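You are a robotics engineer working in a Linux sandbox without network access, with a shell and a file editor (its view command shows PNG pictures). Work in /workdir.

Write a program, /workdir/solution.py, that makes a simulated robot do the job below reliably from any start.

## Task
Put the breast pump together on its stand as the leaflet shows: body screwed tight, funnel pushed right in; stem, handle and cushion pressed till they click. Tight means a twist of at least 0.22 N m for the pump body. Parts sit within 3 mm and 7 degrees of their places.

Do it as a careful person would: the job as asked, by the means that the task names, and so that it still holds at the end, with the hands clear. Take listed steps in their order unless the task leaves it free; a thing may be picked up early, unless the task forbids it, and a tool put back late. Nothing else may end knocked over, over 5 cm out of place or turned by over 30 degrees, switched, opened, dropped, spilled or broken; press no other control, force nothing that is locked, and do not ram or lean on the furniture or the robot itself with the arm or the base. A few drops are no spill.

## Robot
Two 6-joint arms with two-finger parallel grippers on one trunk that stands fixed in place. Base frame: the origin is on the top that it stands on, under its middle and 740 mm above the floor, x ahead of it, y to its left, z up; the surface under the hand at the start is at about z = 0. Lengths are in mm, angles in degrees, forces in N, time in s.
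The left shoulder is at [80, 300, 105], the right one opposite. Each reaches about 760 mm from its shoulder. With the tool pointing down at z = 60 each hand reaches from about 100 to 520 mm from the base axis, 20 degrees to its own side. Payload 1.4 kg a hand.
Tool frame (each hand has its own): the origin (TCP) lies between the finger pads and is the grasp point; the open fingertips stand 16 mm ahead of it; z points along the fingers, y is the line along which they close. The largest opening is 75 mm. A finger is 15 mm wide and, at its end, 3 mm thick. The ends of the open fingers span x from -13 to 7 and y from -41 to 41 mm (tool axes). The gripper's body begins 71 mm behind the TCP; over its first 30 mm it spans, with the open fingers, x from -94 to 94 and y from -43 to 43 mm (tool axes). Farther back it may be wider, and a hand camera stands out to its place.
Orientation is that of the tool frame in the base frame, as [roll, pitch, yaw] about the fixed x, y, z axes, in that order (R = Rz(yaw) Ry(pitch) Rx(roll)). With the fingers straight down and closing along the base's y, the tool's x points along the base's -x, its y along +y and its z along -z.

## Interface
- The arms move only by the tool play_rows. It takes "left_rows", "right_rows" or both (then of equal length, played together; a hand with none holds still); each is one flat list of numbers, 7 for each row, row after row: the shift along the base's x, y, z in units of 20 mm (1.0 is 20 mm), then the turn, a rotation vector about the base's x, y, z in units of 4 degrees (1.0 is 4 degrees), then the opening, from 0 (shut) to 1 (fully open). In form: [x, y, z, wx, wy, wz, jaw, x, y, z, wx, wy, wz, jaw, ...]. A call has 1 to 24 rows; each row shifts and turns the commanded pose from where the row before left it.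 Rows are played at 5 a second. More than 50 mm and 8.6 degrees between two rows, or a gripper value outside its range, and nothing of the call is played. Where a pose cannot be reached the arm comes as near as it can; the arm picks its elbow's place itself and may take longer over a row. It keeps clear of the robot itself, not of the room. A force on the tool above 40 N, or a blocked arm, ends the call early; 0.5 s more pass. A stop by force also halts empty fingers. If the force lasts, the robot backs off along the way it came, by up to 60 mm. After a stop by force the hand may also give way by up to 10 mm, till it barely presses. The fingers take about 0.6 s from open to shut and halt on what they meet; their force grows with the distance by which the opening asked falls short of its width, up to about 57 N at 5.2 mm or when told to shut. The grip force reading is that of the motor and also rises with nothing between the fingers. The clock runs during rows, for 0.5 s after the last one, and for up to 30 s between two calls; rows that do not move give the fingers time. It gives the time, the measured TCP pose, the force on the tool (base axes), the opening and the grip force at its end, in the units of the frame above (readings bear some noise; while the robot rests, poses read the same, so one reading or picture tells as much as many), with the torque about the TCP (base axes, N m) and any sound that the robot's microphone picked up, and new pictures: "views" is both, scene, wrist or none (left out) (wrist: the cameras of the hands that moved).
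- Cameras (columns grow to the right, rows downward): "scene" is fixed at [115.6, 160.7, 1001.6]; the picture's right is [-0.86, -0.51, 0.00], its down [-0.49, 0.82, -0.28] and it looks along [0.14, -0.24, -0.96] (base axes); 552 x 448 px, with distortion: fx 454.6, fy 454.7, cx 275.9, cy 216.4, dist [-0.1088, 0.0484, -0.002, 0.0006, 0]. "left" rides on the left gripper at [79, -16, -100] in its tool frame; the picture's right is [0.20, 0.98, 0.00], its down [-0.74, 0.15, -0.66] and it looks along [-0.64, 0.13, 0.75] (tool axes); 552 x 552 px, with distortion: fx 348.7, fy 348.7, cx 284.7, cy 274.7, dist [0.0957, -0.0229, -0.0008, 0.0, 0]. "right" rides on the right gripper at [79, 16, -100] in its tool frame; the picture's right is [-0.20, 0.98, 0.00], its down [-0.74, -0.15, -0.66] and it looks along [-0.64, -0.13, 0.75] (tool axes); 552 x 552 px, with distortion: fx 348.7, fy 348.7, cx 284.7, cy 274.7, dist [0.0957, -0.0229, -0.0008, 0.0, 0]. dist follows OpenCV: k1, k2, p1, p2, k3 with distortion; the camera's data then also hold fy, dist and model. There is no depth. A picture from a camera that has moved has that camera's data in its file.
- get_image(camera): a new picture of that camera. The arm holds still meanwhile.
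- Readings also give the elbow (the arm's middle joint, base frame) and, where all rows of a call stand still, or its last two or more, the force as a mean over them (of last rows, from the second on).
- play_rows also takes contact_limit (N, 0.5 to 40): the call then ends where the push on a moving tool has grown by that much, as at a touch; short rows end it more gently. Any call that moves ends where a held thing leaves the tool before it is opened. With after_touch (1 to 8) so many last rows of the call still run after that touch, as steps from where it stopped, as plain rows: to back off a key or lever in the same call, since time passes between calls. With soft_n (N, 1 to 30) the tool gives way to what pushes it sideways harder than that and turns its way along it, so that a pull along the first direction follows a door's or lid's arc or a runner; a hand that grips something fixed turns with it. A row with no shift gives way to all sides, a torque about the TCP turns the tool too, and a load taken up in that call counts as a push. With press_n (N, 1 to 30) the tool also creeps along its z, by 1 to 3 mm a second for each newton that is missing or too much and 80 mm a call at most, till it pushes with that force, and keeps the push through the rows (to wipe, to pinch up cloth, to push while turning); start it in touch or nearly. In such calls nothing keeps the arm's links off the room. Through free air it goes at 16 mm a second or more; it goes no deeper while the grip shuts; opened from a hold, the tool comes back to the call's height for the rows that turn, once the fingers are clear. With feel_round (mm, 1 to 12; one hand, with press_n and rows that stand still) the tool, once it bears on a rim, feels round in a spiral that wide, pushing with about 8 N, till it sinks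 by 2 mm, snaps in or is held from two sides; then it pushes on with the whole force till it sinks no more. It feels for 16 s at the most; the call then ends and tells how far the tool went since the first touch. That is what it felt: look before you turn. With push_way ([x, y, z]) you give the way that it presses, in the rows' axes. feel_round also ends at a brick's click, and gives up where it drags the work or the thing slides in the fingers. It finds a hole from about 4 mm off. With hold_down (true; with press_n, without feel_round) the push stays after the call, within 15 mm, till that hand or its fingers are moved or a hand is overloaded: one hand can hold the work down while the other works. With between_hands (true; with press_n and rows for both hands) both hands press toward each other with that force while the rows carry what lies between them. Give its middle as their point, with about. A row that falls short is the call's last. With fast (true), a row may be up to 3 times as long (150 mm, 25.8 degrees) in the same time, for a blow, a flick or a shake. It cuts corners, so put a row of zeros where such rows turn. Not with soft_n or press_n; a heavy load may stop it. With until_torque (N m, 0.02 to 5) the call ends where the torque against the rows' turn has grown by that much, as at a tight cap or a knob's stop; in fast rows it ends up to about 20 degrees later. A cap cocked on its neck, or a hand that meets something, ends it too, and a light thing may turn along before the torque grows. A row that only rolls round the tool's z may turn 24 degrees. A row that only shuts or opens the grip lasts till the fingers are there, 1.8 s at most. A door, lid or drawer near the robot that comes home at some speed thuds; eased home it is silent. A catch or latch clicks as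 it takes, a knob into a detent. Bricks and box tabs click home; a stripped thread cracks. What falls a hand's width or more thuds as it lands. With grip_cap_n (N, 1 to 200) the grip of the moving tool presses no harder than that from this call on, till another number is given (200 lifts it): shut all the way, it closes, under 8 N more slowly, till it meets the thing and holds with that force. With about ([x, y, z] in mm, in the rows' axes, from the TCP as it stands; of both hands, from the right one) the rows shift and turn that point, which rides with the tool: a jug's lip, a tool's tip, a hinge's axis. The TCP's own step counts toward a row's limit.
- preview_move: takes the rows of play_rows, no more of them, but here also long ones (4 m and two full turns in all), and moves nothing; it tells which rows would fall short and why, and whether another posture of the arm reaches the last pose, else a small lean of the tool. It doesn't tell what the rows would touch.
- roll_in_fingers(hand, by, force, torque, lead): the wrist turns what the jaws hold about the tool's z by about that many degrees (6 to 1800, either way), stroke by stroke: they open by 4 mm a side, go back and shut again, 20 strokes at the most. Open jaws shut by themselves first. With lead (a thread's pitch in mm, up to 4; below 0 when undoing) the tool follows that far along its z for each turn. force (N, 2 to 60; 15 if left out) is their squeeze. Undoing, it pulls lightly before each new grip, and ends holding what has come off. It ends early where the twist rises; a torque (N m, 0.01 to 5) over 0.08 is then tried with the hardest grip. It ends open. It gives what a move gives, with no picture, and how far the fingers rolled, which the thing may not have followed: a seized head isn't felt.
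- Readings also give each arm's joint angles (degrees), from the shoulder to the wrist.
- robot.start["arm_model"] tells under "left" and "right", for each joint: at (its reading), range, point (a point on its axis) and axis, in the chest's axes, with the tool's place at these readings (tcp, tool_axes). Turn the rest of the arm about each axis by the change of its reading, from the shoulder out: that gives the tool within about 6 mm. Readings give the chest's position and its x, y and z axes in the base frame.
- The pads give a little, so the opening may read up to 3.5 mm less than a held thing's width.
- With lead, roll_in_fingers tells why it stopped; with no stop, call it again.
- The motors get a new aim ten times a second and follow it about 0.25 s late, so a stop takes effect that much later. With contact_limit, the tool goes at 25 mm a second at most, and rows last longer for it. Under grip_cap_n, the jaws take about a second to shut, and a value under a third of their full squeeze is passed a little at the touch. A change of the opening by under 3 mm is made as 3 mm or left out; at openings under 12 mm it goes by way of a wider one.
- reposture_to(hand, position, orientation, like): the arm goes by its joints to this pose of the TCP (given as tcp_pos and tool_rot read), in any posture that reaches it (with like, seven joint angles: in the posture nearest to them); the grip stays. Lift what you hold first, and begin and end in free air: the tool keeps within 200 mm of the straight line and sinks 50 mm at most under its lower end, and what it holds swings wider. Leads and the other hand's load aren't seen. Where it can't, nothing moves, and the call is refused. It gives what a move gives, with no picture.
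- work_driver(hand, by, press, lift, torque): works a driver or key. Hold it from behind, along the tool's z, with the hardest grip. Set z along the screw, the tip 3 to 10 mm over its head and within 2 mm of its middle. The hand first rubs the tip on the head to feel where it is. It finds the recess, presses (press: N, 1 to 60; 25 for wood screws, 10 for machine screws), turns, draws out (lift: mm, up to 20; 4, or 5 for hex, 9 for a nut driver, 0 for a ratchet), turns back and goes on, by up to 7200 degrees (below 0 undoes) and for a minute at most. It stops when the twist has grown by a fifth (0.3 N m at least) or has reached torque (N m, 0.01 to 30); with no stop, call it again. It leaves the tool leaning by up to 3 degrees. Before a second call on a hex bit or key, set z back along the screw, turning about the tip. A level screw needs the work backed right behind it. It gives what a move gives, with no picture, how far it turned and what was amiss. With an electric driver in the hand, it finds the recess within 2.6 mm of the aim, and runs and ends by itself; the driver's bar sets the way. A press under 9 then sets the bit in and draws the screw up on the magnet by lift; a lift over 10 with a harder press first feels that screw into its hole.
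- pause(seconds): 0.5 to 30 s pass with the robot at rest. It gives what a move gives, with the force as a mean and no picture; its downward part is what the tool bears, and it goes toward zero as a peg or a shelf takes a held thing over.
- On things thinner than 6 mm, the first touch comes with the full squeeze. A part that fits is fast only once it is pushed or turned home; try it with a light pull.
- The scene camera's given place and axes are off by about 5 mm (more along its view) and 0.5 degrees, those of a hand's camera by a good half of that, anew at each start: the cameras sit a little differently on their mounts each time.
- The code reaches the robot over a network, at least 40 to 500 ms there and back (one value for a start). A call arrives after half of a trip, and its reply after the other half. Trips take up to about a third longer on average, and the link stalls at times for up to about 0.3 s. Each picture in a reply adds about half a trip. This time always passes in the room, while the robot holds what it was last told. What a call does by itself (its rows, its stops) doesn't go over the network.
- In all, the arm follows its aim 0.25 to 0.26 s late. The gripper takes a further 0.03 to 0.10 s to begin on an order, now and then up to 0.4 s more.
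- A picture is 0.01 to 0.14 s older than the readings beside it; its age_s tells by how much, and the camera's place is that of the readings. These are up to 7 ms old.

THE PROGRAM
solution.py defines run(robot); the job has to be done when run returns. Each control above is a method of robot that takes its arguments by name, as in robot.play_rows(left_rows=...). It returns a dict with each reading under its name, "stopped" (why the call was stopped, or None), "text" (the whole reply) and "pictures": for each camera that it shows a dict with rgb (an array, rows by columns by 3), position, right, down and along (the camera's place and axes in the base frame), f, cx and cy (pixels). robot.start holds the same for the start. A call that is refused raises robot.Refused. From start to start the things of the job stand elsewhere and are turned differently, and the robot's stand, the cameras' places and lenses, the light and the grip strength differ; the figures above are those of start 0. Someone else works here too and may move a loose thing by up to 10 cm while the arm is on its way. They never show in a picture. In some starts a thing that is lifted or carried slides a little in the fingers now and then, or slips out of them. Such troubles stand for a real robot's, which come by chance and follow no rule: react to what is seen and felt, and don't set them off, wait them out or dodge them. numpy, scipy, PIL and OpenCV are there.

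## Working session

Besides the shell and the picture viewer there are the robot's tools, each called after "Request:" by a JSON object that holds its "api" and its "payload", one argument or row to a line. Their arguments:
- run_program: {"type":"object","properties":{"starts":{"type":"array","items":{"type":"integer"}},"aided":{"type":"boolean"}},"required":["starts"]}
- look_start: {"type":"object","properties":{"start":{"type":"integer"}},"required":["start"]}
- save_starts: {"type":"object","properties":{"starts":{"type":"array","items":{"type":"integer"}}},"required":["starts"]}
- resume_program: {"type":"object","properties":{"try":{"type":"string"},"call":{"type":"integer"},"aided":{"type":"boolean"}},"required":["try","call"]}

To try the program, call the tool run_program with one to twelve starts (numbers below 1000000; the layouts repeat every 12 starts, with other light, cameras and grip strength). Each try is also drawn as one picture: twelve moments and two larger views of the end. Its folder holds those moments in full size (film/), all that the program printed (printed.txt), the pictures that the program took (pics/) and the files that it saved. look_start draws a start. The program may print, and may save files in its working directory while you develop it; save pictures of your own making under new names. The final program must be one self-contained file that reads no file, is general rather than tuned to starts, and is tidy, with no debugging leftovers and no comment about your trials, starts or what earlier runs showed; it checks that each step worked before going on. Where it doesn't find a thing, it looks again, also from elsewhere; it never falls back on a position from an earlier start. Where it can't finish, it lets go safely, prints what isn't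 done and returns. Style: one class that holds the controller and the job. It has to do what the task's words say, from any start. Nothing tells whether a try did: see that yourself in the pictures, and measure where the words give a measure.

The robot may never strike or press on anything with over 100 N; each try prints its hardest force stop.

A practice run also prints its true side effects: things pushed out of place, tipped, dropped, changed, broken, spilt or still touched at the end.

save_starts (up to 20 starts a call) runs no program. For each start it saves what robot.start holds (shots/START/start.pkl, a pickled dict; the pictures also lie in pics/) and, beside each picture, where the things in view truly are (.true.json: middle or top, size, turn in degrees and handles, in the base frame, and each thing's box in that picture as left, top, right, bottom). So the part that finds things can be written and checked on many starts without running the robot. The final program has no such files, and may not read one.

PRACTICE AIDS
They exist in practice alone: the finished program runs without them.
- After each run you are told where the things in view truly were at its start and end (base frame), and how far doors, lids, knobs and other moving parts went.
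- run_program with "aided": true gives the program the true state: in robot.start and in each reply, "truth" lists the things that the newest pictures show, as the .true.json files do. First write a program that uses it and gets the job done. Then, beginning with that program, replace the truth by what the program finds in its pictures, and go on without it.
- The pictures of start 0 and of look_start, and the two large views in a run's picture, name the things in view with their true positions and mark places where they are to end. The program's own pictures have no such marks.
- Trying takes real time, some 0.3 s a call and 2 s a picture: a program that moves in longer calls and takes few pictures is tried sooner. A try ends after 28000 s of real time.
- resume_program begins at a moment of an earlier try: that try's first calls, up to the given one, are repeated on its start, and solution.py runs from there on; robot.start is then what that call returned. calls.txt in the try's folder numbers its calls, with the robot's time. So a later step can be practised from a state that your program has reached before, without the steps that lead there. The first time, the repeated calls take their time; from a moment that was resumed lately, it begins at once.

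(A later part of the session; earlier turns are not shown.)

```bash
cd /workdir; cat > dev/mont.py <<'EOF'
import sys
from PIL import Image, ImageDraw
def mont(out, files, cols=3, scale=1.0, rot=False):
    ims=[Image.open(f).convert('RGB') for f in files]
    if rot: ims=[i.rotate(180) for i in ims]
    w=max(i.width for i in ims); h=max(i.height for i in ims)
    rows=(len(ims)+cols-1)//cols
    W=Image.new('RGB',(w*min(cols,len(ims)),h*rows))
    for k,(i,f) in enumerate(zip(ims,files)):
        d=ImageDraw.Draw(i); d.rectangle((0,0,130,12),fill=(0,0,0)); d.text((2,0),f.split('/')[-1],fill=(255,255,0))
        W.paste(i,((k%cols)*w,(k//cols)*h))
    if scale!=1: W=W.resize((int(W.width*scale),int(W.height*scale)),Image.LANCZOS)
    W.save(out)
if __name__=='__main__':
    a=sys.argv[1:]
    mont(a[0],a[4:],int(a[1]),float(a[2]),bool(int(a[3])))
EOF
python3 dev/mont.py pics/m.png 3 1 1 runs/003_start0/pics/00{2,3,4,5,7,9}_left.png
```

```text
(no output)
```

View /workdir/pics/m.png

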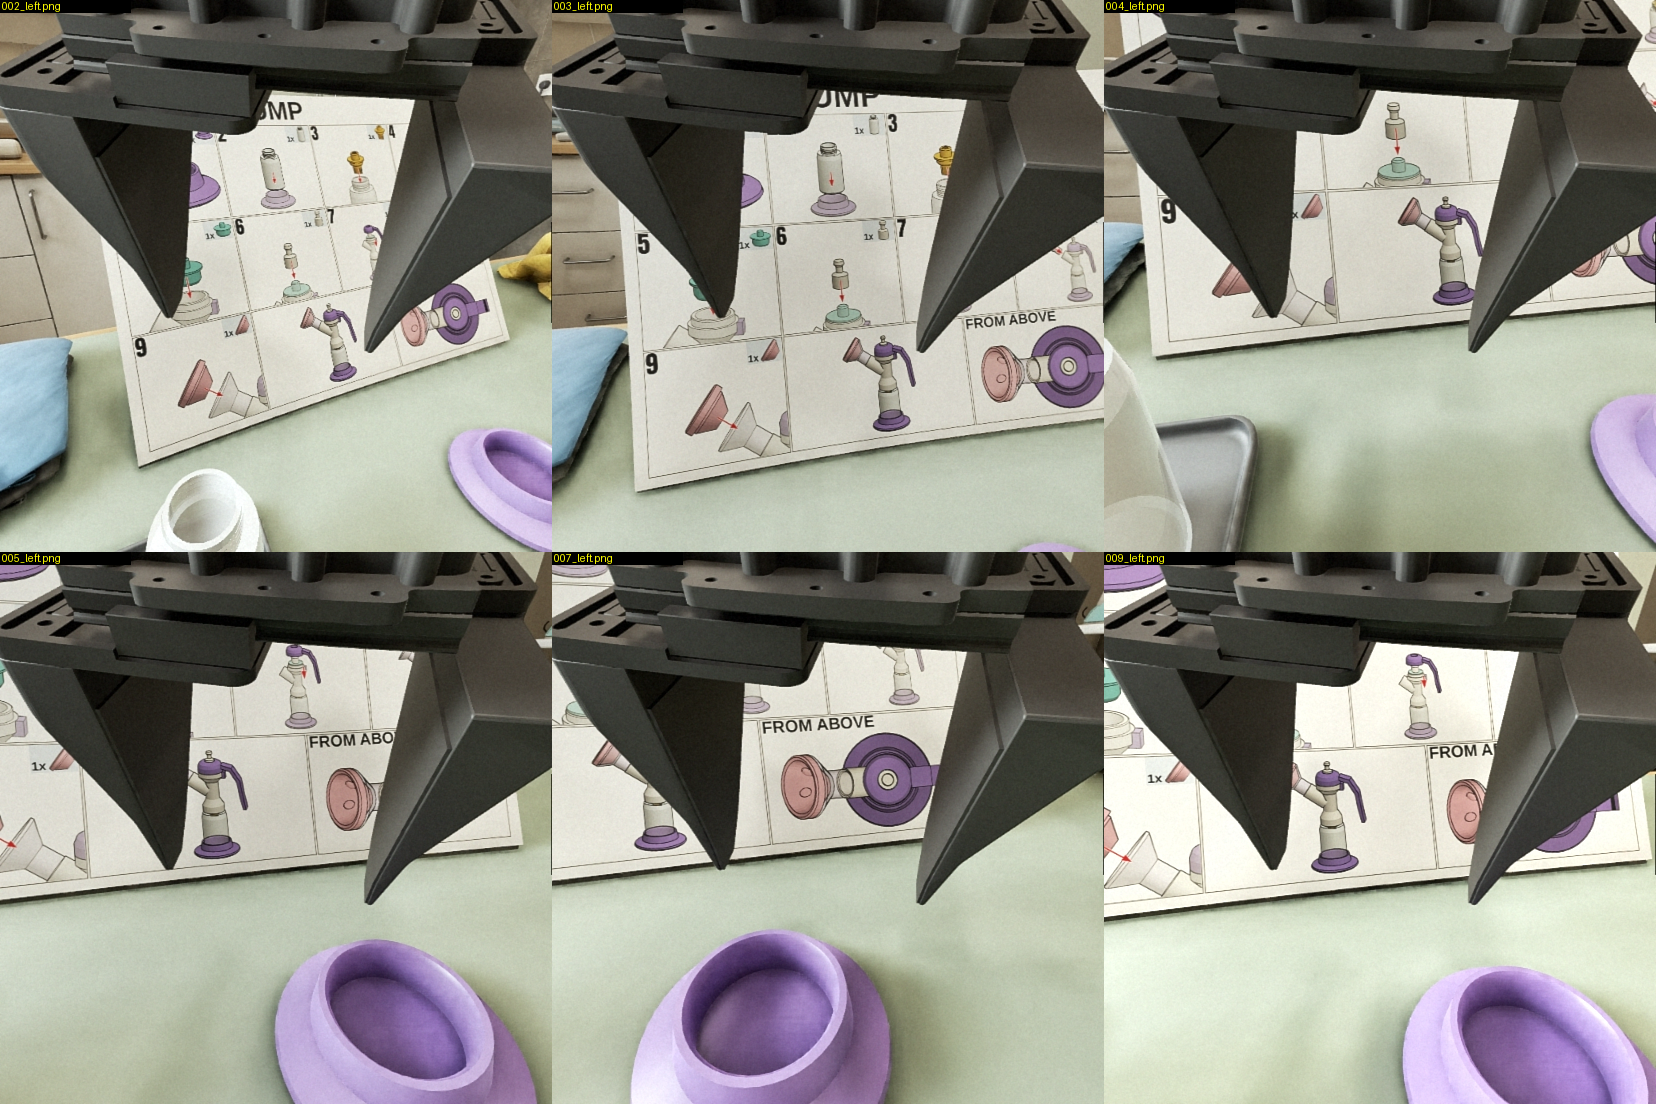

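```bash
cd /workdir; cat > dev/k1.py <<'EOF'
import pickle, numpy as np
from scipy.spatial.transform import Rotation as Rot
np.set_printoptions(precision=3,suppress=True,linewidth=160)
def fk(m,q):
    R=np.eye(3);t=np.zeros(3)
    for i in range(7):
        a=np.array(m['axis'][i]);p=np.array(m['point'][i])
        if not a.any(): continue
        Ri=Rot.from_rotvec(a/np.linalg.norm(a)*np.radians(q[i]-m['at'][i])).as_matrix()
        t=t+R@(p-Ri@p);R=R@Ri
    return R@np.array(m['tcp'])+t+[0,0,105],R@np.array(m['tool_axes']).T
d=pickle.load(open('shots/0/start.pkl','rb'))
log=pickle.load(open('runs/003_start0/log.pkl','rb'))
for L in log:
    p,R=fk(d['arm_model']['left'],L['left_joint angles'])
    Rr=Rot.from_euler('xyz',L['left_tool_rot'],degrees=True).as_matrix()
    print(p-L['left_tcp_pos'],Rot.from_matrix(R@Rr.T).as_rotvec(degrees=True), L['left_joint angles'])
    for c,P in L['pictures'].items():
        if c=='left':
            Rc=np.array([P['right'],P['down'],P['along']]).T
            print('    ',Rr.T@(P['position']-L['left_tcp_pos']),(Rr.T@Rc).T.ravel())
for s in range(12):
  d=pickle.load(open(f'shots/{s}/start.pkl','rb'))
  for h in ('left','right'):
    m=d['arm_model'][h]
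    # axes and points at a reference posture
    q=np.array([0,0,0,90,0,90,0.])
    R=np.eye(3);t=np.zeros(3);o=[]
    for i in range(7):
        a=np.array(m['axis'][i]);p=np.array(m['point'][i])
        if not a.any(): continue
        o.append((R@p+t,R@a))
        Ri=Rot.from_rotvec(a/np.linalg.norm(a)*np.radians(q[i]-m['at'][i])).as_matrix()
        t=t+R@(p-Ri@p);R=R@Ri
    if s<2:
        for a in o: print(a)
    p,Rr=fk(m,q)
    if s<4: print(s,h,p,Rr.ravel())
print(log[-1]['text'])
EOF
python3 dev/k1.py
```

```text
[ 0.166  0.059 -0.025] [0.006 0.106 0.103] [0.2, 24.2, 0.0, 68.0, 87.8, 89.9, 0.4]
     [ 77.754 -16.538 -99.907] [ 0.204  0.979 -0.002 -0.74   0.153 -0.655 -0.642  0.135  0.755]
[0.085 0.249 0.066] [ 0.003 -0.099 -0.026] [22.5, 12.2, 0.0, 77.5, 65.3, 86.8, -6.3]
     [ 78.597 -16.298 -99.346] [ 0.203  0.979 -0.    -0.739  0.153 -0.656 -0.643  0.133  0.755]
[0.189 0.085 0.082] [-0.005  0.013  0.063] [28.8, 36.6, 0.0, 40.4, 82.7, 94.6, 12.8]
     [ 78.545 -16.433 -99.525] [ 0.203  0.979 -0.002 -0.739  0.152 -0.656 -0.642  0.134  0.755]
[ 0.034  0.226 -0.353] [0.019 0.026 0.08 ] [29.6, 28.1, 0.0, 79.6, 52.5, 94.9, 13.6]
     [ 78.458 -16.322 -99.566] [ 0.203  0.979 -0.001 -0.739  0.153 -0.656 -0.642  0.134  0.755]
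[ 0.147  0.33  -0.182] [0.006 0.03  0.131] [39.8, 39.1, 0.0, 62.3, 59.6, 98.3, 23.3]
     [ 78.364 -16.547 -99.36 ] [ 0.204  0.979 -0.002 -0.74   0.153 -0.655 -0.641  0.135  0.755]
[ 0.216  0.091 -0.421] [0.034 0.017 0.12 ] [46.1, 62.4, 0.0, 19.8, 79.6, 100.2, 29.3]
     [ 78.444 -16.658 -99.537] [ 0.204  0.979 -0.002 -0.739  0.153 -0.657 -0.642  0.135  0.754]
[ 0.036 -0.196  0.259] [-0.01   0.015 -0.015] [46.1, 62.7, 0.0, 18.6, 80.6, 100.2, 29.3]
     [ 78.231 -16.218 -99.712] [ 0.202  0.979 -0.001 -0.74   0.152 -0.656 -0.642  0.133  0.755]
[-0.034  0.366 -0.153] [-0.     0.08  -0.036] [38.5, 39.5, 0.0, 61.3, 60.1, 98.2, 22.2]
     [ 78.58  -16.045 -99.517] [ 0.203  0.979 -0.001 -0.74   0.153 -0.655 -0.641  0.134  0.756]
[-0.17  -0.    -0.277] [ 0.051 -0.038  0.004] [18.8, 4.3, 0.0, 110.6, 64.7, 90.5, 18.9]
     [ 78.466 -16.641 -99.477] [ 0.204  0.979 -0.001 -0.739  0.153 -0.656 -0.642  0.135  0.754]
(array([ 60. , 300. , -40.9]), array([ 0.,  0., -1.]))
(array([ 80.   , 299.994,   0.   ]), array([-0.,  1.,  0.]))
(array([ 79.95 , 300.015, 264.028]), array([-0.,  1.,  0.]))
(array([324.983, 299.999, 323.986]), array([-0.,  1.,  0.]))
(array([398.993, 299.987, 363.48 ]), array([0., 0., 1.]))
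(array([434.283, 300.051, 323.98 ]), array([-1., -0.,  0.]))
0 left [565.261 300.015 385.015] [-0. -0.  1. -0.  1.  0. -1. -0. -0.]
(array([  60. , -300. ,  -40.9]), array([0., 0., 1.]))
(array([  80.   , -299.994,    0.   ]), array([0., 1., 0.]))
(array([  79.987, -300.016,  264.063]), array([0., 1., 0.]))
(array([ 324.947, -299.998,  324.057]), array([0., 1., 0.]))
(array([ 399.013, -299.986,  363.547]), array([-0.,  0., -1.]))
(array([ 434.248, -300.006,  324.099]), array([ 1., -0., -0.]))
0 right [ 565.266 -300.046  385.052] [-0.  0.  1. -0.  1. -0. -1. -0. -0.]
(array([ 60. , 300. , -40.9]), array([ 0.,  0., -1.]))
(array([ 80.   , 299.973,   0.   ]), array([-0.,  1.,  0.]))
(array([ 79.941, 299.973, 264.063]), array([-0.,  1.,  0.]))
(array([324.95 , 299.992, 324.025]), array([-0.,  1., -0.]))
(array([398.961, 300.04 , 363.519]), array([-0., -0.,  1.]))
(array([434.251, 299.986, 324.02 ]), array([-1., -0., -0.]))
1 left [565.23  300.042 385.055] [ 0. -0.  1.  0.  1.  0. -1.  0.  0.]
(array([  60. , -300. ,  -40.9]), array([0., 0., 1.]))
(array([  80.   , -299.977,    0.   ]), array([-0.,  1.,  0.]))
(array([  79.987, -300.01 ,  264.063]), array([-0.,  1., -0.]))
(array([ 324.938, -299.973,  324.043]), array([-0.,  1., -0.]))
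(array([ 398.976, -300.022,  363.559]), array([ 0.,  0., -1.]))
(array([ 434.238, -299.971,  324.115]), array([ 1., -0.,  0.]))
1 right [ 565.209 -300.009  385.122] [ 0. -0.  1.  0.  1. -0. -1.  0.  0.]
2 left [565.272 300.017 384.979] [-0.  0.  1. -0.  1. -0. -1. -0. -0.]
2 right [ 565.303 -300.015  385.049] [-0.  0.  1.  0.  1. -0. -1.  0. -0.]
3 left [565.326 300.027 385.056] [ 0.  0.  1. -0.  1. -0. -1. -0.  0.]
3 right [ 565.288 -299.985  384.953] [-0. -0.  1.  0.  1.  0. -1.  0. -0.]
time: 13.4
left_tcp_pos: [290.2, 208.2, 79.1]
left_tool_rot: [179.7, 0.5, -179.9]
left_ft_force: [4.0, -2.2, 0.6]
left_wrist_torque: [0.05, -0.04, 0.04]
left_finger_gap: 75.1
left_finger_force: 0.1
left_joint angles: [18.8, 4.3, 0.0, 110.6, 64.7, 90.5, 18.9]
left_elbow: [98.0, 286.9, 367.9]
right_tcp_pos: [398.8, -297.7, 130.8]
right_tool_rot: [179.8, 0.2, -180.0]
right_ft_force: [0.4, -0.3, 0.9]
right_wrist_torque: [0.02, -0.01, -0.03]
right_finger_gap: 75.1
right_finger_force: 0.0
right_joint angles: [0.3, 24.9, 0.0, 72.9, 82.0, 89.8, 0.3]
right_elbow: [191.2, -298.9, 345.3]
left joints allow a turn about the tool's z of: [140.0, -100.0]
chest position: [-0.1, 0.0, 105.1]
chest axes: [[1.0, 0.0, 0.0], [0.0, 1.0, 0.0], [0.0, 0.0, 1.0]]
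```

```bash
cd /workdir; cat > dev/kin.py <<'EOF'
import numpy as np
from scipy.spatial.transform import Rotation as Rot
np.set_printoptions(precision=2,suppress=True,linewidth=170)
SIDE={'left':1.,'right':-1.}
LO=np.array([-148,-88,2,-88,2,-118.]); HI=np.array([173,118,175,88,178,118.])
def rx(a): c,s=np.cos(np.radians(a)),np.sin(np.radians(a)); return np.array([[1,0,0],[0,c,-s],[0,s,c]])
def ry(a): c,s=np.cos(np.radians(a)),np.sin(np.radians(a)); return np.array([[c,0,s],[0,1,0],[-s,0,c]])
def rz(a): c,s=np.cos(np.radians(a)),np.sin(np.radians(a)); return np.array([[c,-s,0],[s,c,0],[0,0,1]])
def pose(R=None,p=(0,0,0)):
    T=np.eye(4); T[:3,3]=p
    if R is not None: T[:3,:3]=R
    return T
def inv(T): return pose(T[:3,:3].T,-T[:3,:3].T@T[:3,3])
def rotv(R): return Rot.from_matrix(R).as_rotvec(degrees=True)
def vrot(v): return Rot.from_rotvec(v,degrees=True).as_matrix()
def chain(h,q):
    s=SIDE[h]; F=[]
    T=pose(rz(-s*q[0]),(60,300*s,105)); F.append(T)
    T=T@pose(ry(q[1]),(20,0,0)); F.append(T)
    T=T@pose(ry(q[2]-90),(0,0,264)); F.append(T)
    T=T@pose(ry(q[3]),(245,0,60)); F.append(T)
    T=T@pose(rz(s*(q[4]-90)),(74,0,0)); F.append(T)
    T=T@pose(rx(-s*q[5])); F.append(T)
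    F.append(T@pose(ry(90),(166.3,0,-44)))
    return F
def fk(h,q): return chain(h,q)[-1]
def ik(h,T):
    s=SIDE[h]; R=T[:3,:3]
    w=T[:3,3]-44*R[:,0]-166.3*R[:,2]-(60,300*s,105)
    yaw=np.degrees(np.arctan2(w[1],w[0]))
    M=rz(-yaw)@R@ry(-90)
    pitch=np.degrees(np.arctan2(-M[2,0],M[0,0])); side=np.degrees(np.arcsin(np.clip(M[1,0],-1,1)))
    N=rz(-side)@ry(-pitch)@M
    roll=np.degrees(np.arctan2(N[2,1],N[1,1]))
    u=np.hypot(w[0],w[1])-20-74*np.cos(np.radians(pitch)); v=w[2]+74*np.sin(np.radians(pitch))
    a,b=264,np.hypot(245,60); c=(u*u+v*v-a*a-b*b)/(2*a*b)
    if abs(c)>=1: return None
    bend=np.arccos(c)
    q1=np.degrees(np.arctan2(u,v)-np.arctan2(b*np.sin(bend),a+b*np.cos(bend)))
    q2=np.degrees(bend+np.arctan2(60,245))
    return np.array([-s*yaw,q1,q2,pitch-q1-q2+90,90+s*side,-s*roll])
def margin(q): return -99 if q is None else min((q-LO).min(),(HI-q).min(),q[2]-25)
def tool(az,tilt,roll=0): return rz(az)@ry(180-tilt)@rz(roll)
def reading(L,h): return pose(Rot.from_euler('xyz',L[h+'_tool_rot'],degrees=True).as_matrix(),L[h+'_tcp_pos'])
def joints(L,h): return np.delete(np.array(L[h+'_joint angles'],float),2)
if __name__=='__main__':
    import pickle
    for L in pickle.load(open('runs/003_start0/log.pkl','rb'))[::3]:
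      for h in SIDE:
        T=reading(L,h); print(ik(h,T)-joints(L,h), fk(h,joints(L,h))[:3,3]-T[:3,3])
    print('feasible tilt range (margin 4 deg), radial approach')
    for z in (20,60,100,140,180,220,260):
        o=[]
        for r in (100,150,200,250,300,350,400,450,500,550,600,650):
            ok=[t for t in range(-30,100,2) if margin(ik('left',pose(tool(0,t),(60+r,300,z))))>4]
            o.append(f'{r}:{ok[0]:3d}..{ok[-1]:2d}' if ok else f'{r}:   -   ')
        print(z,' '.join(o))
EOF
python3 dev/kin.py
```

```text
[ 0.02 -0.14  0.17 -0.13  0.   -0.08] [ 0.14  0.05 -0.05]
[-0.04 -0.   -0.14  0.14  0.   -0.04] [ 0.06  0.29 -0.6 ]
[ 0.02 -0.01 -0.07  0.05 -0.02 -0.05] [ 0.01  0.21 -0.39]
[-0.04 -0.   -0.14  0.14  0.   -0.04] [ 0.06  0.29 -0.6 ]
[-0.01 -0.35  0.75 -0.4   0.03  0.  ] [-0.05 -0.17  0.2 ]
[-0.04 -0.   -0.14  0.14  0.   -0.04] [ 0.06  0.29 -0.6 ]
feasible tilt range (margin 4 deg), radial approach
20 100:-30..36 150:-30..48 200:-30..50 250:-30..54 300:-24..64 350:-16..78 400:-10..80 450:  0..84 500: 10..88 550: 22..92 600: 32..98 650: 44..98
60 100:-30..42 150:-30..52 200:-30..62 250:-24..64 300:-18..70 350:-12..82 400: -4..86 450:  4..88 500: 14..92 550: 24..96 600: 36..98 650: 46..98
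100 100:-20..46 150:-22..56 200:-18..68 250:-14..74 300:-10..78 350: -4..88 400:  2..92 450:  8..94 500: 18..96 550: 28..98 600: 40..98 650: 50..98
140 100:  6..50 150: -4..62 200: -6..72 250: -4..84 300: -2..86 350:  2..94 400:  8..98 450: 14..98 500: 22..98 550: 34..98 600: 44..98 650: 54..98
180 100: 24..50 150: 12..68 200:  6..78 250:  6..94 300:  8..94 350: 10..98 400: 14..98 450: 20..98 500: 28..98 550: 38..98 600: 48..98 650: 58..98
220 100: 36..50 150: 24..74 200: 18..86 250: 16..98 300: 16..98 350: 18..98 400: 22..98 450: 26..98 500: 34..98 550: 44..98 600: 54..98 650: 64..98
260 100: 46..50 150: 34..74 200: 28..94 250: 24..98 300: 24..98 350: 26..98 400: 28..98 450: 34..98 500: 42..98 550: 50..98 600: 58..98 650: 68..98
```

```bash
cd /workdir; cat > dev/base.py <<'EOF'
import sys; sys.path.insert(0,'/workdir/dev')
from kin import *
import pickle
CAM={}
for h,s in SIDE.items():
    Rc=np.array([[0.2033*s,0.9791,-0.0012*s],[-0.7393,0.1528*s,-0.6558],[-0.6419,0.1342*s,0.7549]]).T
    u,_,vt=np.linalg.svd(Rc); CAM[h]=pose(u@vt,(78.5,-16.4*s,-99.55))
class C:
    def __init__(s, robot):
        s.r=robot; s.last=robot.start; s.log=[robot.start]
        s.cmd={h:reading(s.last,h) for h in SIDE}; s.jaw={h:1. for h in SIDE}
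    def rows(s,h,Ts,jaw=None,views=None,say=True,**kw):
        if jaw is not None: s.jaw[h]=jaw
        out=[];T0=s.cmd[h]
        for T in Ts:
            out.append(list((T[:3,3]-T0[:3,3])/20)+list(rotv(T[:3,:3]@T0[:3,:3].T)/4)+[s.jaw[h]]); T0=T
        for i in range(0,len(out),24):
            a={h+'_rows':[float(x) for r in out[i:i+24] for x in r]}
            if views and i+24>=len(out): a['views']=views
            L=s.last=s.r.play_rows(**a,**kw); L['cmd']=T0; L['hand']=h; s.log.append(L)
            if L['stopped']: break
        s.cmd[h]=T0
        M=reading(L,h)
        extra=[l for l in L['text'].split('\n') if not l.startswith(('time','left_','right_','chest','left joints','right joints'))]
        if say: print(len(s.log)-1,h,T0[:3,3].round(),'err',M[:3,3]-T0[:3,3],rotv(M[:3,:3]@T0[:3,:3].T).round(1),'F',L[h+'_ft_force'],L[h+'_wrist_torque'],'gap',L[h+'_finger_gap'],L[h+'_finger_force'],L['stopped'] or '',extra or '')
        return L
    def line(s,h,T,step=25,**kw):
        T0=s.cmd[h]; w=rotv(T[:3,:3]@T0[:3,:3].T); d=T[:3,3]-T0[:3,3]
        n=int(max(1,np.ceil(np.linalg.norm(d)/step),np.ceil(np.linalg.norm(w)/7)))
        return s.rows(h,[pose(vrot(w*k/n)@T0[:3,:3],T0[:3,3]+d*k/n) for k in range(1,n+1)],**kw)
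    def joint(s,h,T,**kw):
        q0=ik(h,s.cmd[h]); q1=ik(h,T)
        if margin(q1)<1: print('unreachable',h,T[:3,3],q1); return None
        n=1
        while True:
            Ts=[fk(h,q0+(q1-q0)*k/n) for k in range(n+1)]
            if all(np.linalg.norm(a[:3,3]-b[:3,3])<35 and np.linalg.norm(rotv(a[:3,:3]@b[:3,:3].T))<8 for a,b in zip(Ts,Ts[1:])): break
            n+=1
        return s.rows(h,Ts[1:],**kw)
    def over(s,h,T,z=190,**kw):
        def up(T):
            U=T.copy(); U[2,3]=max(U[2,3],z)
            for k in range(12):
                if margin(ik(h,U))>2: break
                U[:3,:3]=vrot(-4*U[:3,1])@U[:3,:3]
            return U
        if margin(ik(h,T))<1: print('unreachable',h,T[:3,3],ik(h,T)); return None
        if s.cmd[h][2,3]<z: s.joint(h,up(s.cmd[h]),say=False)
        if T[2,3]<z: s.joint(h,up(T),say=False)
        return s.joint(h,T,**kw)
    def view_pose(s,h,P,az,tilt,d,px=(285,140)):
        R=tool(az,tilt); ray=np.array([(px[0]-284.7)/348.7,(px[1]-274.7)/348.7,1]); ray/=np.linalg.norm(ray)
        return pose(R,np.array(P)-R@(CAM[h][:3,3]+CAM[h][:3,:3]@ray*d))
    def save(s): pickle.dump(s.log,open('log.pkl','wb'))
def radial(h,P): return np.degrees(np.arctan2(P[1]-300*SIDE[h],P[0]-60))
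EOF
cat > solution.py <<'EOF'
import sys; sys.path.insert(0,'/workdir/dev')
from base import *
def run(robot):
    c=C(robot); tr={t['name']:np.array(t['centre']) for t in robot.start['truth']}
    def look(h,name,daz,tilt,d,px=(285,130)):
        P=tr[name]; T=c.view_pose(h,P,radial(h,P)+daz,tilt,d,px); print(name,daz,tilt,d,'cam',(T@CAM[h])[:3,3])
        c.over(h,T,views='wrist')
    look('left','pump body',0,40,200,(285,140))
    look('left','pump body',0,5,190,(285,130))
    look('left','pump body',40,40,200,(285,140))
    look('left','pump body',-30,35,200,(285,140))
    look('left','milk collecting bottle',-10,40,200,(285,140))
    look('left','milk collecting bottle',0,10,200,(285,130))
    look('left','duckbill valve',0,45,130,(285,140))
    look('left','duckbill valve',0,10,130,(285,140))
    look('left','pump stand',0,45,170,(285,130))
    look('left','pump stand',0,15,170,(285,130))
    c.over('left',pose(tool(-30,40),(300,200,230)))
    look('right','pump diaphragm',0,45,130)
    look('right','pump diaphragm',0,0,130)
    look('right','pull stem',0,45,120)
    look('right','pull stem',0,5,120)
    look('right','pump funnel',0,40,190)
    look('right','pump funnel',0,0,190)
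    look('right','funnel cushion',10,40,150)
    look('right','funnel cushion',0,5,150)
    look('right','pump handle',0,40,200)
    look('right','pump handle',0,10,200)
    look('right','pump stand',0,30,170)
    c.over('right',pose(tool(40,70),(260,-100,230)))
    c.over('left',pose(tool(-70,80),(200,-20+150,230)))
    c.over('left',pose(tool(-90,60),(200,120,230)),views='both')
    c.over('right',pose(tool(90,45),(200,-60,300)),views='both')
    c.over('left',pose(tool(0,45),(300,100,230)))
    c.over('right',pose(tool(90,50),(220,-60,380)),views='both')
    print('small steps')
    c.over('right',pose(tool(45,35),(300,-80,220)))
    for k in range(6):
        T=c.cmd['right'].copy(); T[0,3]+=1; c.line('right',T)
    for k in range(6):
        T=c.cmd['right'].copy(); T[0,3]-=1; c.line('right',T)
    for k in range(6):
        T=c.cmd['right'].copy(); T[2,3]-=1; c.line('right',T)
    for k in range(6):
        T=c.cmd['right'].copy(); T[2,3]+=1; c.line('right',T)
    for k in range(3): c.line('right',c.cmd['right'])
    c.save()
EOF
```

```text
(no output)
```

Request:
{"api": "run_program", "payload": {
  "starts": [1],
  "aided": true
}}

```text
start 1: the program ran to its end; ended at 135 s after 99 calls; force stops 1, the hardest at 40 N; side effects: none; picture: runs/004_start1/film.png
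truly, at the start (base frame, mm): pump stand middle [341.0, -38.0, 12.0], turned 69.0 degrees; milk collecting bottle middle [404.0, 177.0, 52.0], turned -92.0 degrees; duckbill valve middle [335.0, 228.0, 23.0], turned 166.0 degrees; pump diaphragm middle [244.0, -186.0, 15.0], turned 170.0 degrees; pump funnel middle [356.0, -290.0, 39.0], turned -91.0 degrees; pump body middle [397.0, 283.0, 51.0], turned -92.0 degrees; pull stem middle [278.0, -345.0, 21.0], turned -91.0 degrees; pump handle middle [417.0, -363.0, 56.0], turned -91.0 degrees; funnel cushion middle [341.0, -391.0, 19.0], turned -91.0 degrees; blue drying tray middle [350.0, -341.0, 53.0], turned -91.0 degrees; grey drying tray middle [351.0, 238.0, 16.0], turned -92.0 degrees; folded blue t-shirt middle [594.0, 344.0, 30.0], turned 91.0 degrees; folded grey t-shirt middle [598.0, 351.0, 10.0], turned 89.0 degrees; yellow whale t-shirt middle [604.0, -447.0, 33.0], its own corners (two of the hem, then the upper outer ends) [[692.0, -412.0, 13.0], [610.0, -407.0, 2.0], [527.0, -379.0, 4.0], [639.0, -539.0, 1.0]], the middle of its top edge [523.0, -485.0, 6.0], 21% lying open; breast pump leaflet middle [616.0, -56.0, 133.0], turned -93.0 degrees
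truly, at the end (base frame, mm): pump stand middle [341.0, -38.0, 12.0], turned 69.0 degrees; milk collecting bottle middle [429.0, 190.0, 52.0], turned -92.0 degrees; duckbill valve middle [360.0, 227.0, 15.0], turned 168.0 degrees; pump diaphragm middle [244.0, -186.0, 15.0], turned 170.0 degrees; pump funnel middle [357.0, -289.0, 39.0], turned -91.0 degrees; pump body middle [427.0, 299.0, 51.0], turned -92.0 degrees; pull stem middle [279.0, -344.0, 21.0], turned -91.0 degrees; pump handle middle [419.0, -362.0, 56.0], turned -91.0 degrees; funnel cushion middle [343.0, -391.0, 19.0], turned -92.0 degrees; grey drying tray middle [380.0, 255.0, 16.0], turned -92.0 degrees; breast pump leaflet middle [616.0, -56.0, 133.0], turned -93.0 degrees; blue drying tray middle [351.0, -341.0, 53.0], turned -91.0 degrees; folded blue t-shirt middle [594.0, 344.0, 30.0], turned 91.0 degrees; folded grey t-shirt middle [598.0, 351.0, 10.0], turned 89.0 degrees
.9 -0.9 16. ] [ 0.5 -0.2  0.6] F [2.5, -0.2, 1.5] [0.03, -0.03, 0.02] gap 75.0 0.0  ['stops so far: 1, the hardest at 40 N']
85 right [300. -80. 219.] err [ 3.1 -1.4 15.2] [ 0.3 -0.1  0.6] F [1.7, 0.5, 1.5] [-0.02, 0.06, 0.01] gap 75.0 0.1  ['stops so far: 1, the hardest at 40 N']
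86 right [300. -80. 218.] err [ 2.2 -0.8 15.5] [ 0.3 -0.1  0.5] F [1.3, -0.5, 3.4] [-0.06, 0.09, 0.08] gap 75.0 0.1  ['stops so far: 1, the hardest at 40 N']
87 right [300. -80. 217.] err [ 2.5 -1.4 15.1] [0.3 0.  0.6] F [2.1, 1.2, 2.5] [-0.01, 0.04, 0.01] gap 75.0 0.1  ['stops so far: 1, the hardest at 40 N']
88 right [300. -80. 216.] err [ 2.1 -1.9 14.8] [0.3 0.  0.5] F [-0.6, -0.6, -1.2] [0.0, 0.0, 0.04] gap 75.0 0.0  ['stops so far: 1, the hardest at 40 N']
89 right [300. -80. 215.] err [ 2.3 -1.1 15.3] [ 0.5 -0.1  0.6] F [0.9, 2.1, 1.6] [-0.01, 0.02, 0.03] gap 75.0 0.1  ['stops so far: 1, the hardest at 40 N']
90 right [300. -80. 214.] err [ 2.6 -1.6 16.2] [ 0.4 -0.   0.5] F [0.2, -0.4, 1.7] [-0.03, 0.01, -0.03] gap 75.0 0.0  ['stops so far: 1, the hardest at 40 N']
91 right [300. -80. 215.] err [ 3.3 -1.7 15.7] [ 0.5 -0.1  0.4] F [-1.5, -1.6, -1.2] [0.03, 0.0, -0.04] gap 75.0 0.1  ['stops so far: 1, the hardest at 40 N']
92 right [300. -80. 216.] err [ 3.5 -1.4 15.9] [ 0.5 -0.3  0.4] F [-1.0, -1.5, -1.3] [-0.03, 0.0, -0.03] gap 75.0 0.1  ['stops so far: 1, the hardest at 40 N']
93 right [300. -80. 217.] err [ 3.  -1.8 15.8] [ 0.5 -0.3  0.4] F [-0.4, -0.7, -1.6] [0.04, -0.03, 0.03] gap 75.0 0.1  ['stops so far: 1, the hardest at 40 N']
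94 right [300. -80. 218.] err [ 3.3 -1.2 16. ] [ 0.5 -0.3  0.4] F [-1.3, -0.1, -1.0] [-0.01, -0.01, 0.02] gap 75.0 0.1  ['stops so far: 1, the hardest at 40 N']
95 right [300. -80. 219.] err [ 3.  -1.5 16.4] [ 0.5 -0.3  0.4] F [-1.9, -0.6, -2.5] [0.02, 0.01, -0.01] gap 75.0 0.1  ['stops so far: 1, the hardest at 40 N']
96 right [300. -80. 220.] err [ 3.  -1.1 16.2] [ 0.5 -0.3  0.5] F [-1.3, -1.0, -2.5] [0.04, -0.06, 0.0] gap 75.0 0.1  ['stops so far: 1, the hardest at 40 N']
97 right [300. -80. 220.] err [ 3.  -1.  16.2] [ 0.5 -0.3  0.5] F [-0.6, -1.4, -2.0] [0.02, 0.0, 0.02] gap 75.0 0.1  ['stops so far: 1, the hardest at 40 N']
98 right [300. -80. 220.] err [ 3.  -1.  16.3] [ 0.5 -0.3  0.5] F [-0.6, 0.0, -2.2] [0.01, -0.02, 0.01] gap 75.0 0.0  ['stops so far: 1, the hardest at 40 N']
99 right [300. -80. 220.] err [ 3.1 -1.  16.3] [ 0.5 -0.3  0.5] F [-1.7, -1.0, -1.6] [0.05, -0.03, 0.03] gap 75.0 0.0  ['stops so far: 1, the hardest at 40 N']
```

```bash
cd /workdir; d=$(ls -d runs/* | tail -1); cut -c1-220 $d/printed.txt; ls $d/pics | grep png | tr '\n' ' '
```

```text
pump body 0 40 200 cam [224.69 277.49 152.39]
3 left [349. 288. 127.] err [-0.38 -0.11  0.81] [0.1 0.2 0.1] F [3.4, -0.4, 2.0] [-0.03, 0.09, 0.05] gap 75.0 0.0  
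pump body 0 5 190 cam [322.19 274.18 225.43]
6 left [410. 286. 133.] err [ 0.41  0.02 -2.3 ] [ 0.   0.2 -0. ] F [-5.4, -0.3, -2.4] [0.0, -0.01, 0.01] gap 75.0 0.1  
pump body 40 40 200 cam [268.55 168.02 152.39]
9 left [358. 256. 127.] err [-0.74  0.01 -0.69] [-0.3  0.  -0.2] F [1.7, -1.3, 1.5] [0.02, 0.04, -0.03] gap 75.0 0.1  
pump body -30 35 200 cam [252.99 359.23 166.97]
12 left [364. 307. 130.] err [-1.74 -0.08  0.45] [ 0.2  0.3 -0. ] F [2.5, 0.5, 2.8] [-0.04, 0.12, 0.02] gap 75.0 0.0  
milk collecting bottle -10 40 200 cam [247.7  249.73 153.39]
15 left [364. 203. 128.] err [ 0.14 -0.73  0.01] [-0.1 -0.2 -0.1] F [0.1, -1.6, 3.2] [0.01, 0.09, 0.0] gap 75.0 0.2  
milk collecting bottle 0 10 200 cam [311.14 196.14 228.1 ]
18 left [406. 180. 144.] err [-1.14 -0.04  0.01] [-0.  -0.1 -0.1] F [-1.8, 0.9, 1.1] [-0.04, 0.07, 0.04] gap 75.0 0.1  
duckbill valve 0 45 130 cam [219.48 248.71  78.92]
21 left [345. 233.  64.] err [1.47 0.41 2.17] [ 0.4 -0.1 -0.1] F [2.5, -0.7, 0.7] [0.04, 0.12, -0.02] gap 75.0 0.1  
duckbill valve 0 10 130 cam [270.98 235.23 135.91]
24 left [367. 227.  52.] err [0.46 0.06 2.  ] [-0.1 -0.2  0.1] F [1.6, -2.1, 4.1] [0.23, -0.11, -0.04] gap 75.0 0.1  
pump stand 0 45 170 cam [235.67  71.09  88.84]
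27 left [329. -15.  74.] err [-0.97 -0.56 -0.36] [ 0.1  0.2 -0. ] F [0.2, -0.8, 2.5] [0.09, 0.05, 0.05] gap 75.0 0.0  
pump stand 0 15 170 cam [273.19  25.97 154.16]
30 left [351. -42.  78.] err [-1.24 -0.73  1.28] [-0.2 -0.1 -0. ] F [0.9, -0.6, 1.0] [0.06, 0.03, -0.01] gap 75.0 0.1  
32 left [300. 200. 230.] err [-0.3 -0.7  0.5] [0.1 0.  0.2] F [1.2, -1.1, 3.0] [0.08, 0.03, -0.01] gap 75.0 0.0  
pump diaphragm 0 45 130 cam [ 141.25 -239.78   73.73]
35 right [ 257. -187.   59.] err [-2.41  0.71  0.35] [0.2 0.1 0.1] F [2.4, -0.6, 2.1] [-0.04, 0.07, 0.06] gap 75.0 0.0  
pump diaphragm 0 0 130 cam [ 205.35 -200.06  138.32]
38 right [ 281. -173.   39.] err [ 1.08 -1.64 -0.37] [ 0.2 -0.1 -0.3] F [0.1, 0.2, 1.0] [-0.03, 0.04, -0.04] gap 75.0 0.0  
pull stem 0 45 120 cam [ 175.   -315.82   75.22]
41 right [ 295. -357.   60.] err [-0.78 -2.47  1.17] [-0.1  0.  -0.1] F [0.9, 1.3, 2.2] [0.02, 0.08, -0.02] gap 75.0 0.1  
pull stem 0 5 120 cam [ 233.59 -327.91  131.16]
44 right [ 315. -362.   39.] err [0.04 0.44 4.57] [-0.3 -0.4  0.1] F [-2.6, -1.0, 13.2] [0.33, -1.32, -0.02] gap 75.0 0.0  
pump funnel 0 40 190 cam [ 194.74 -283.16  139.25]
47 right [ 319. -295.  113.] err [-1.65  1.26  0.75] [-0.3  0.1  0.2] F [-0.2, -1.9, 2.7] [0.02, 0.09, 0.07] gap 75.0 0.2  
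pump funnel 0 0 190 cam [ 296.78 -279.71  219.24]
50 right [ 376. -293.  120.] err [-1.58  0.05  0.11] [0.1 0.  0.1] F [5.0, -0.3, 1.4] [0.0, 0.09, 0.03] gap 75.0 0.0  
funnel cushion 10 40 150 cam [ 216.51 -363.84   98.14]
53 right [ 337. -397.   72.] err [ 1.13 -0.26  2.06] [0.1 0.1 0.1] F [0.2, 0.9, 1.2] [0.05, 0.1, 0.03] gap 75.0 0.1  
funnel cushion 0 5 150 cam [ 288.16 -363.7   156.7 ]
56 right [ 366. -406.   64.] err [ 1.94 -1.53 15.32] [ 0.2 -0.6  0.1] F [-2.0, 0.1, -1.2] [0.04, 0.01, 0.0] gap 75.0 0.0 stopped in row 4 (right hand): the force on the tool passed its limit at 40 N (the readings are fro
pump handle 0 40 200 cam [ 252.42 -320.83  161.53]
59 right [ 372. -359.  136.] err [ 3.99 -1.75 15.48] [-0.1 -0.3  0.2] F [3.3, -0.7, 2.7] [0.02, 0.08, 0.04] gap 75.0 0.0  ['stops so far: 1, the hardest at 40 N']
pump handle 0 10 200 cam [ 326.73 -333.94  232.09]
62 right [ 417. -367.  148.] err [ 3.06 -2.17 15.82] [ 0.3 -0.8  0.2] F [-4.8, 1.3, -2.0] [0.05, 0.0, 0.01] gap 75.0 0.0  ['stops so far: 1, the hardest at 40 N']
pump stand 0 30 170 cam [ 241.18 -116.05  125.34]
65 right [338. -48.  78.] err [ 2.21 -2.26 16.83] [ 0.5 -0.1  0.3] F [5.0, 3.7, 1.7] [-0.05, 0.04, 0.0] gap 75.0 0.1  ['stops so far: 1, the hardest at 40 N']
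67 right [ 260. -100.  230.] err [ 2.9 -1.  16.4] [ 0.2 -0.2  0.6] F [1.2, -1.7, 0.6] [-0.03, 0.02, 0.04] gap 75.0 0.1  ['stops so far: 1, the hardest at 40 N']
68 left [200. 130. 230.] err [-1.4 -0.8  1.2] [0.3 0.4 0.1] F [1.4, 3.0, 2.9] [0.05, 0.03, -0.05] gap 75.0 0.0  ['stops so far: 1, the hardest at 40 N']
69 left [200. 120. 230.] err [-0.4 -1.9  1.7] [ 0.  -0.   0.2] F [-2.4, -2.3, -3.1] [-0.02, -0.01, 0.01] gap 75.0 0.0  ['stops so far: 1, the hardest at 40 N']
70 right [200. -60. 300.] err [ 3.6 -1.8 16.4] [0.6 0.1 0.2] F [-2.2, -0.6, -5.3] [0.01, -0.03, -0.03] gap 75.0 0.0  ['stops so far: 1, the hardest at 40 N']
71 left [300. 100. 230.] err [-0.8 -1.   0.6] [ 0.2  0.2 -0.3] F [-1.2, 2.6, -1.5] [0.02, 0.09, -0.05] gap 75.0 0.0  ['stops so far: 1, the hardest at 40 N']
unreachable right [220. -60. 380.] [ 41.37   1.61  45.85  94.31  54.91 -36.13]
small steps
72 right [300. -80. 220.] err [ 3.3 -1.8 16.4] [ 0.5 -0.2  0.8] F [1.0, 1.3, 3.0] [-0.05, 0.01, -0.02] gap 75.0 0.0  ['stops so far: 1, the hardest at 40 N']
73 right [301. -80. 220.] err [ 2.7 -1.3 16.1] [ 0.5 -0.1  0.8] F [-2.1, -1.5, -1.8] [0.03, -0.02, 0.03] gap 75.0 0.1  ['stops so far: 1, the hardest at 40 N']
74 right [302. -80. 220.] err [ 3.1 -1.6 15.9] [ 0.5 -0.1  0.7] F [-0.9, -1.7, -2.4] [-0.04, 0.04, -0.01] gap 75.0 0.0  ['stops so far: 1, the hardest at 40 N']
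75 right [303. -80. 220.] err [ 2.4 -1.6 15.7] [ 0.4 -0.   0.6] F [-1.2, 0.2, -1.7] [-0.01, -0.03, -0.03] gap 75.0 0.1  ['stops so far: 1, the hardest at 40 N']
76 right [304. -80. 220.] err [ 2.4 -1.4 15.2] [ 0.5 -0.1  0.6] F [0.1, 0.4, 1.0] [-0.01, 0.0, -0.05] gap 75.0 0.1  ['stops so far: 1, the hardest at 40 N']
77 right [305. -80. 220.] err [ 3.  -2.2 14.8] [ 0.3 -0.1  0.4] F [-2.9, -0.8, -1.5] [-0.01, 0.01, -0.02] gap 75.0 0.0  ['stops so far: 1, the hardest at 40 N']
78 right [306. -80. 220.] err [ 3.1 -2.2 15.8] [ 0.4 -0.2  0.4] F [-2.6, -0.4, -1.9] [-0.03, 0.01, 0.01] gap 75.0 0.1  ['stops so far: 1, the hardest at 40 N']
79 right [305. -80. 220.] err [ 3.4 -1.4 16. ] [ 0.5 -0.1  0.5] F [-1.2, -1.4, -2.7] [-0.02, 0.01, -0.08] gap 75.0 0.1  ['stops so far: 1, the hardest at 40 N']
80 right [304. -80. 220.] err [ 3.6 -0.8 15.6] [ 0.4 -0.2  0.5] F [2.4, 0.5, 1.5] [0.0, -0.01, 0.04] gap 75.0 0.1  ['stops so far: 1, the hardest at 40 N']
81 right [303. -80. 220.] err [ 3.2 -1.4 15.7] [ 0.5 -0.2  0.5] F [3.9, 1.6, 3.7] [0.02, 0.02, 0.0] gap 75.0 0.0  ['stops so far: 1, the hardest at 40 N']
82 right [302. -80. 220.] err [ 4.2 -1.2 15.6] [ 0.4 -0.2  0.5] F [1.3, 0.0, 0.9] [0.02, -0.02, 0.05] gap 75.0 0.1  ['stops so far: 1, the hardest at 40 N']
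83 right [301. -80. 220.] err [ 3.7 -0.8 15.9] [ 0.5 -0.2  0.6] F [2.0, 0.3, 1.6] [0.0, 0.01, 0.05] gap 75.0 0.0  ['stops so far: 1, the hardest at 40 N']
84 right [300. -80. 220.] err [ 3.9 -0.9 16. ] [ 0.5 -0.2  0.6] F [2.5, -0.2, 1.5] [0.03, -0.03, 0.02] gap 75.0 0.0  ['stops so far: 1, the hardest at 40 N']
85 right [300. -80. 219.] err [ 3.1 -1.4 15.2] [ 0.3 -0.1  0.6] F [1.7, 0.5, 1.5] [-0.02, 0.06, 0.01] gap 75.0 0.1  ['stops so far: 1, the hardest at 40 N']
86 right [300. -80. 218.] err [ 2.2 -0.8 15.5] [ 0.3 -0.1  0.5] F [1.3, -0.5, 3.4] [-0.06, 0.09, 0.08] gap 75.0 0.1  ['stops so far: 1, the hardest at 40 N']
87 right [300. -80. 217.] err [ 2.5 -1.4 15.1] [0.3 0.  0.6] F [2.1, 1.2, 2.5] [-0.01, 0.04, 0.01] gap 75.0 0.1  ['stops so far: 1, the hardest at 40 N']
88 right [300. -80. 216.] err [ 2.1 -1.9 14.8] [0.3 0.  0.5] F [-0.6, -0.6, -1.2] [0.0, 0.0, 0.04] gap 75.0 0.0  ['stops so far: 1, the hardest at 40 N']
89 right [300. -80. 215.] err [ 2.3 -1.1 15.3] [ 0.5 -0.1  0.6] F [0.9, 2.1, 1.6] [-0.01, 0.02, 0.03] gap 75.0 0.1  ['stops so far: 1, the hardest at 40 N']
90 right [300. -80. 214.] err [ 2.6 -1.6 16.2] [ 0.4 -0.   0.5] F [0.2, -0.4, 1.7] [-0.03, 0.01, -0.03] gap 75.0 0.0  ['stops so far: 1, the hardest at 40 N']
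91 right [300. -80. 215.] err [ 3.3 -1.7 15.7] [ 0.5 -0.1  0.4] F [-1.5, -1.6, -1.2] [0.03, 0.0, -0.04] gap 75.0 0.1  ['stops so far: 1, the hardest at 40 N']
92 right [300. -80. 216.] err [ 3.5 -1.4 15.9] [ 0.5 -0.3  0.4] F [-1.0, -1.5, -1.3] [-0.03, 0.0, -0.03] gap 75.0 0.1  ['stops so far: 1, the hardest at 40 N']
93 right [300. -80. 217.] err [ 3.  -1.8 15.8] [ 0.5 -0.3  0.4] F [-0.4, -0.7, -1.6] [0.04, -0.03, 0.03] gap 75.0 0.1  ['stops so far: 1, the hardest at 40 N']
94 right [300. -80. 218.] err [ 3.3 -1.2 16. ] [ 0.5 -0.3  0.4] F [-1.3, -0.1, -1.0] [-0.01, -0.01, 0.02] gap 75.0 0.1  ['stops so far: 1, the hardest at 40 N']
95 right [300. -80. 219.] err [ 3.  -1.5 16.4] [ 0.5 -0.3  0.4] F [-1.9, -0.6, -2.5] [0.02, 0.01, -0.01] gap 75.0 0.1  ['stops so far: 1, the hardest at 40 N']
96 right [300. -80. 220.] err [ 3.  -1.1 16.2] [ 0.5 -0.3  0.5] F [-1.3, -1.0, -2.5] [0.04, -0.06, 0.0] gap 75.0 0.1  ['stops so far: 1, the hardest at 40 N']
97 right [300. -80. 220.] err [ 3.  -1.  16.2] [ 0.5 -0.3  0.5] F [-0.6, -1.4, -2.0] [0.02, 0.0, 0.02] gap 75.0 0.1  ['stops so far: 1, the hardest at 40 N']
98 right [300. -80. 220.] err [ 3.  -1.  16.3] [ 0.5 -0.3  0.5] F [-0.6, 0.0, -2.2] [0.01, -0.02, 0.01] gap 75.0 0.0  ['stops so far: 1, the hardest at 40 N']
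99 right [300. -80. 220.] err [ 3.1 -1.  16.3] [ 0.5 -0.3  0.5] F [-1.7, -1.0, -1.6] [0.05, -0.03, 0.03] gap 75.0 0.0  ['stops so far: 1, the hardest at 40 N']
000_left.png 000_right.png 000_scene.png 003_left.png 007_left.png 010_left.png 014_left.png 018_left.png 022_left.png 025_left.png 029_left.png 033_left.png 037_left.png 043_right.png 047_right.png 051_right.png 055_right.png 059_right.png 063_right.png 066_right.png 070_right.png 074_right.png 078_right.png 081_right.png 087_left.png 087_scene.png 088_right.png 088_scene.png 
```

```bash
cd /workdir; d=runs/004_start1/pics; python3 dev/mont.py pics/m.png 3 1 1 $d/0{03,07,10,14,18,22,25,29,33}_left.png;  python3 dev/mont.py pics/m2.png 3 1 1 $d/0{43,47,51,55,59,63,66,74,78}_right.png
```

```text
(no output)
```

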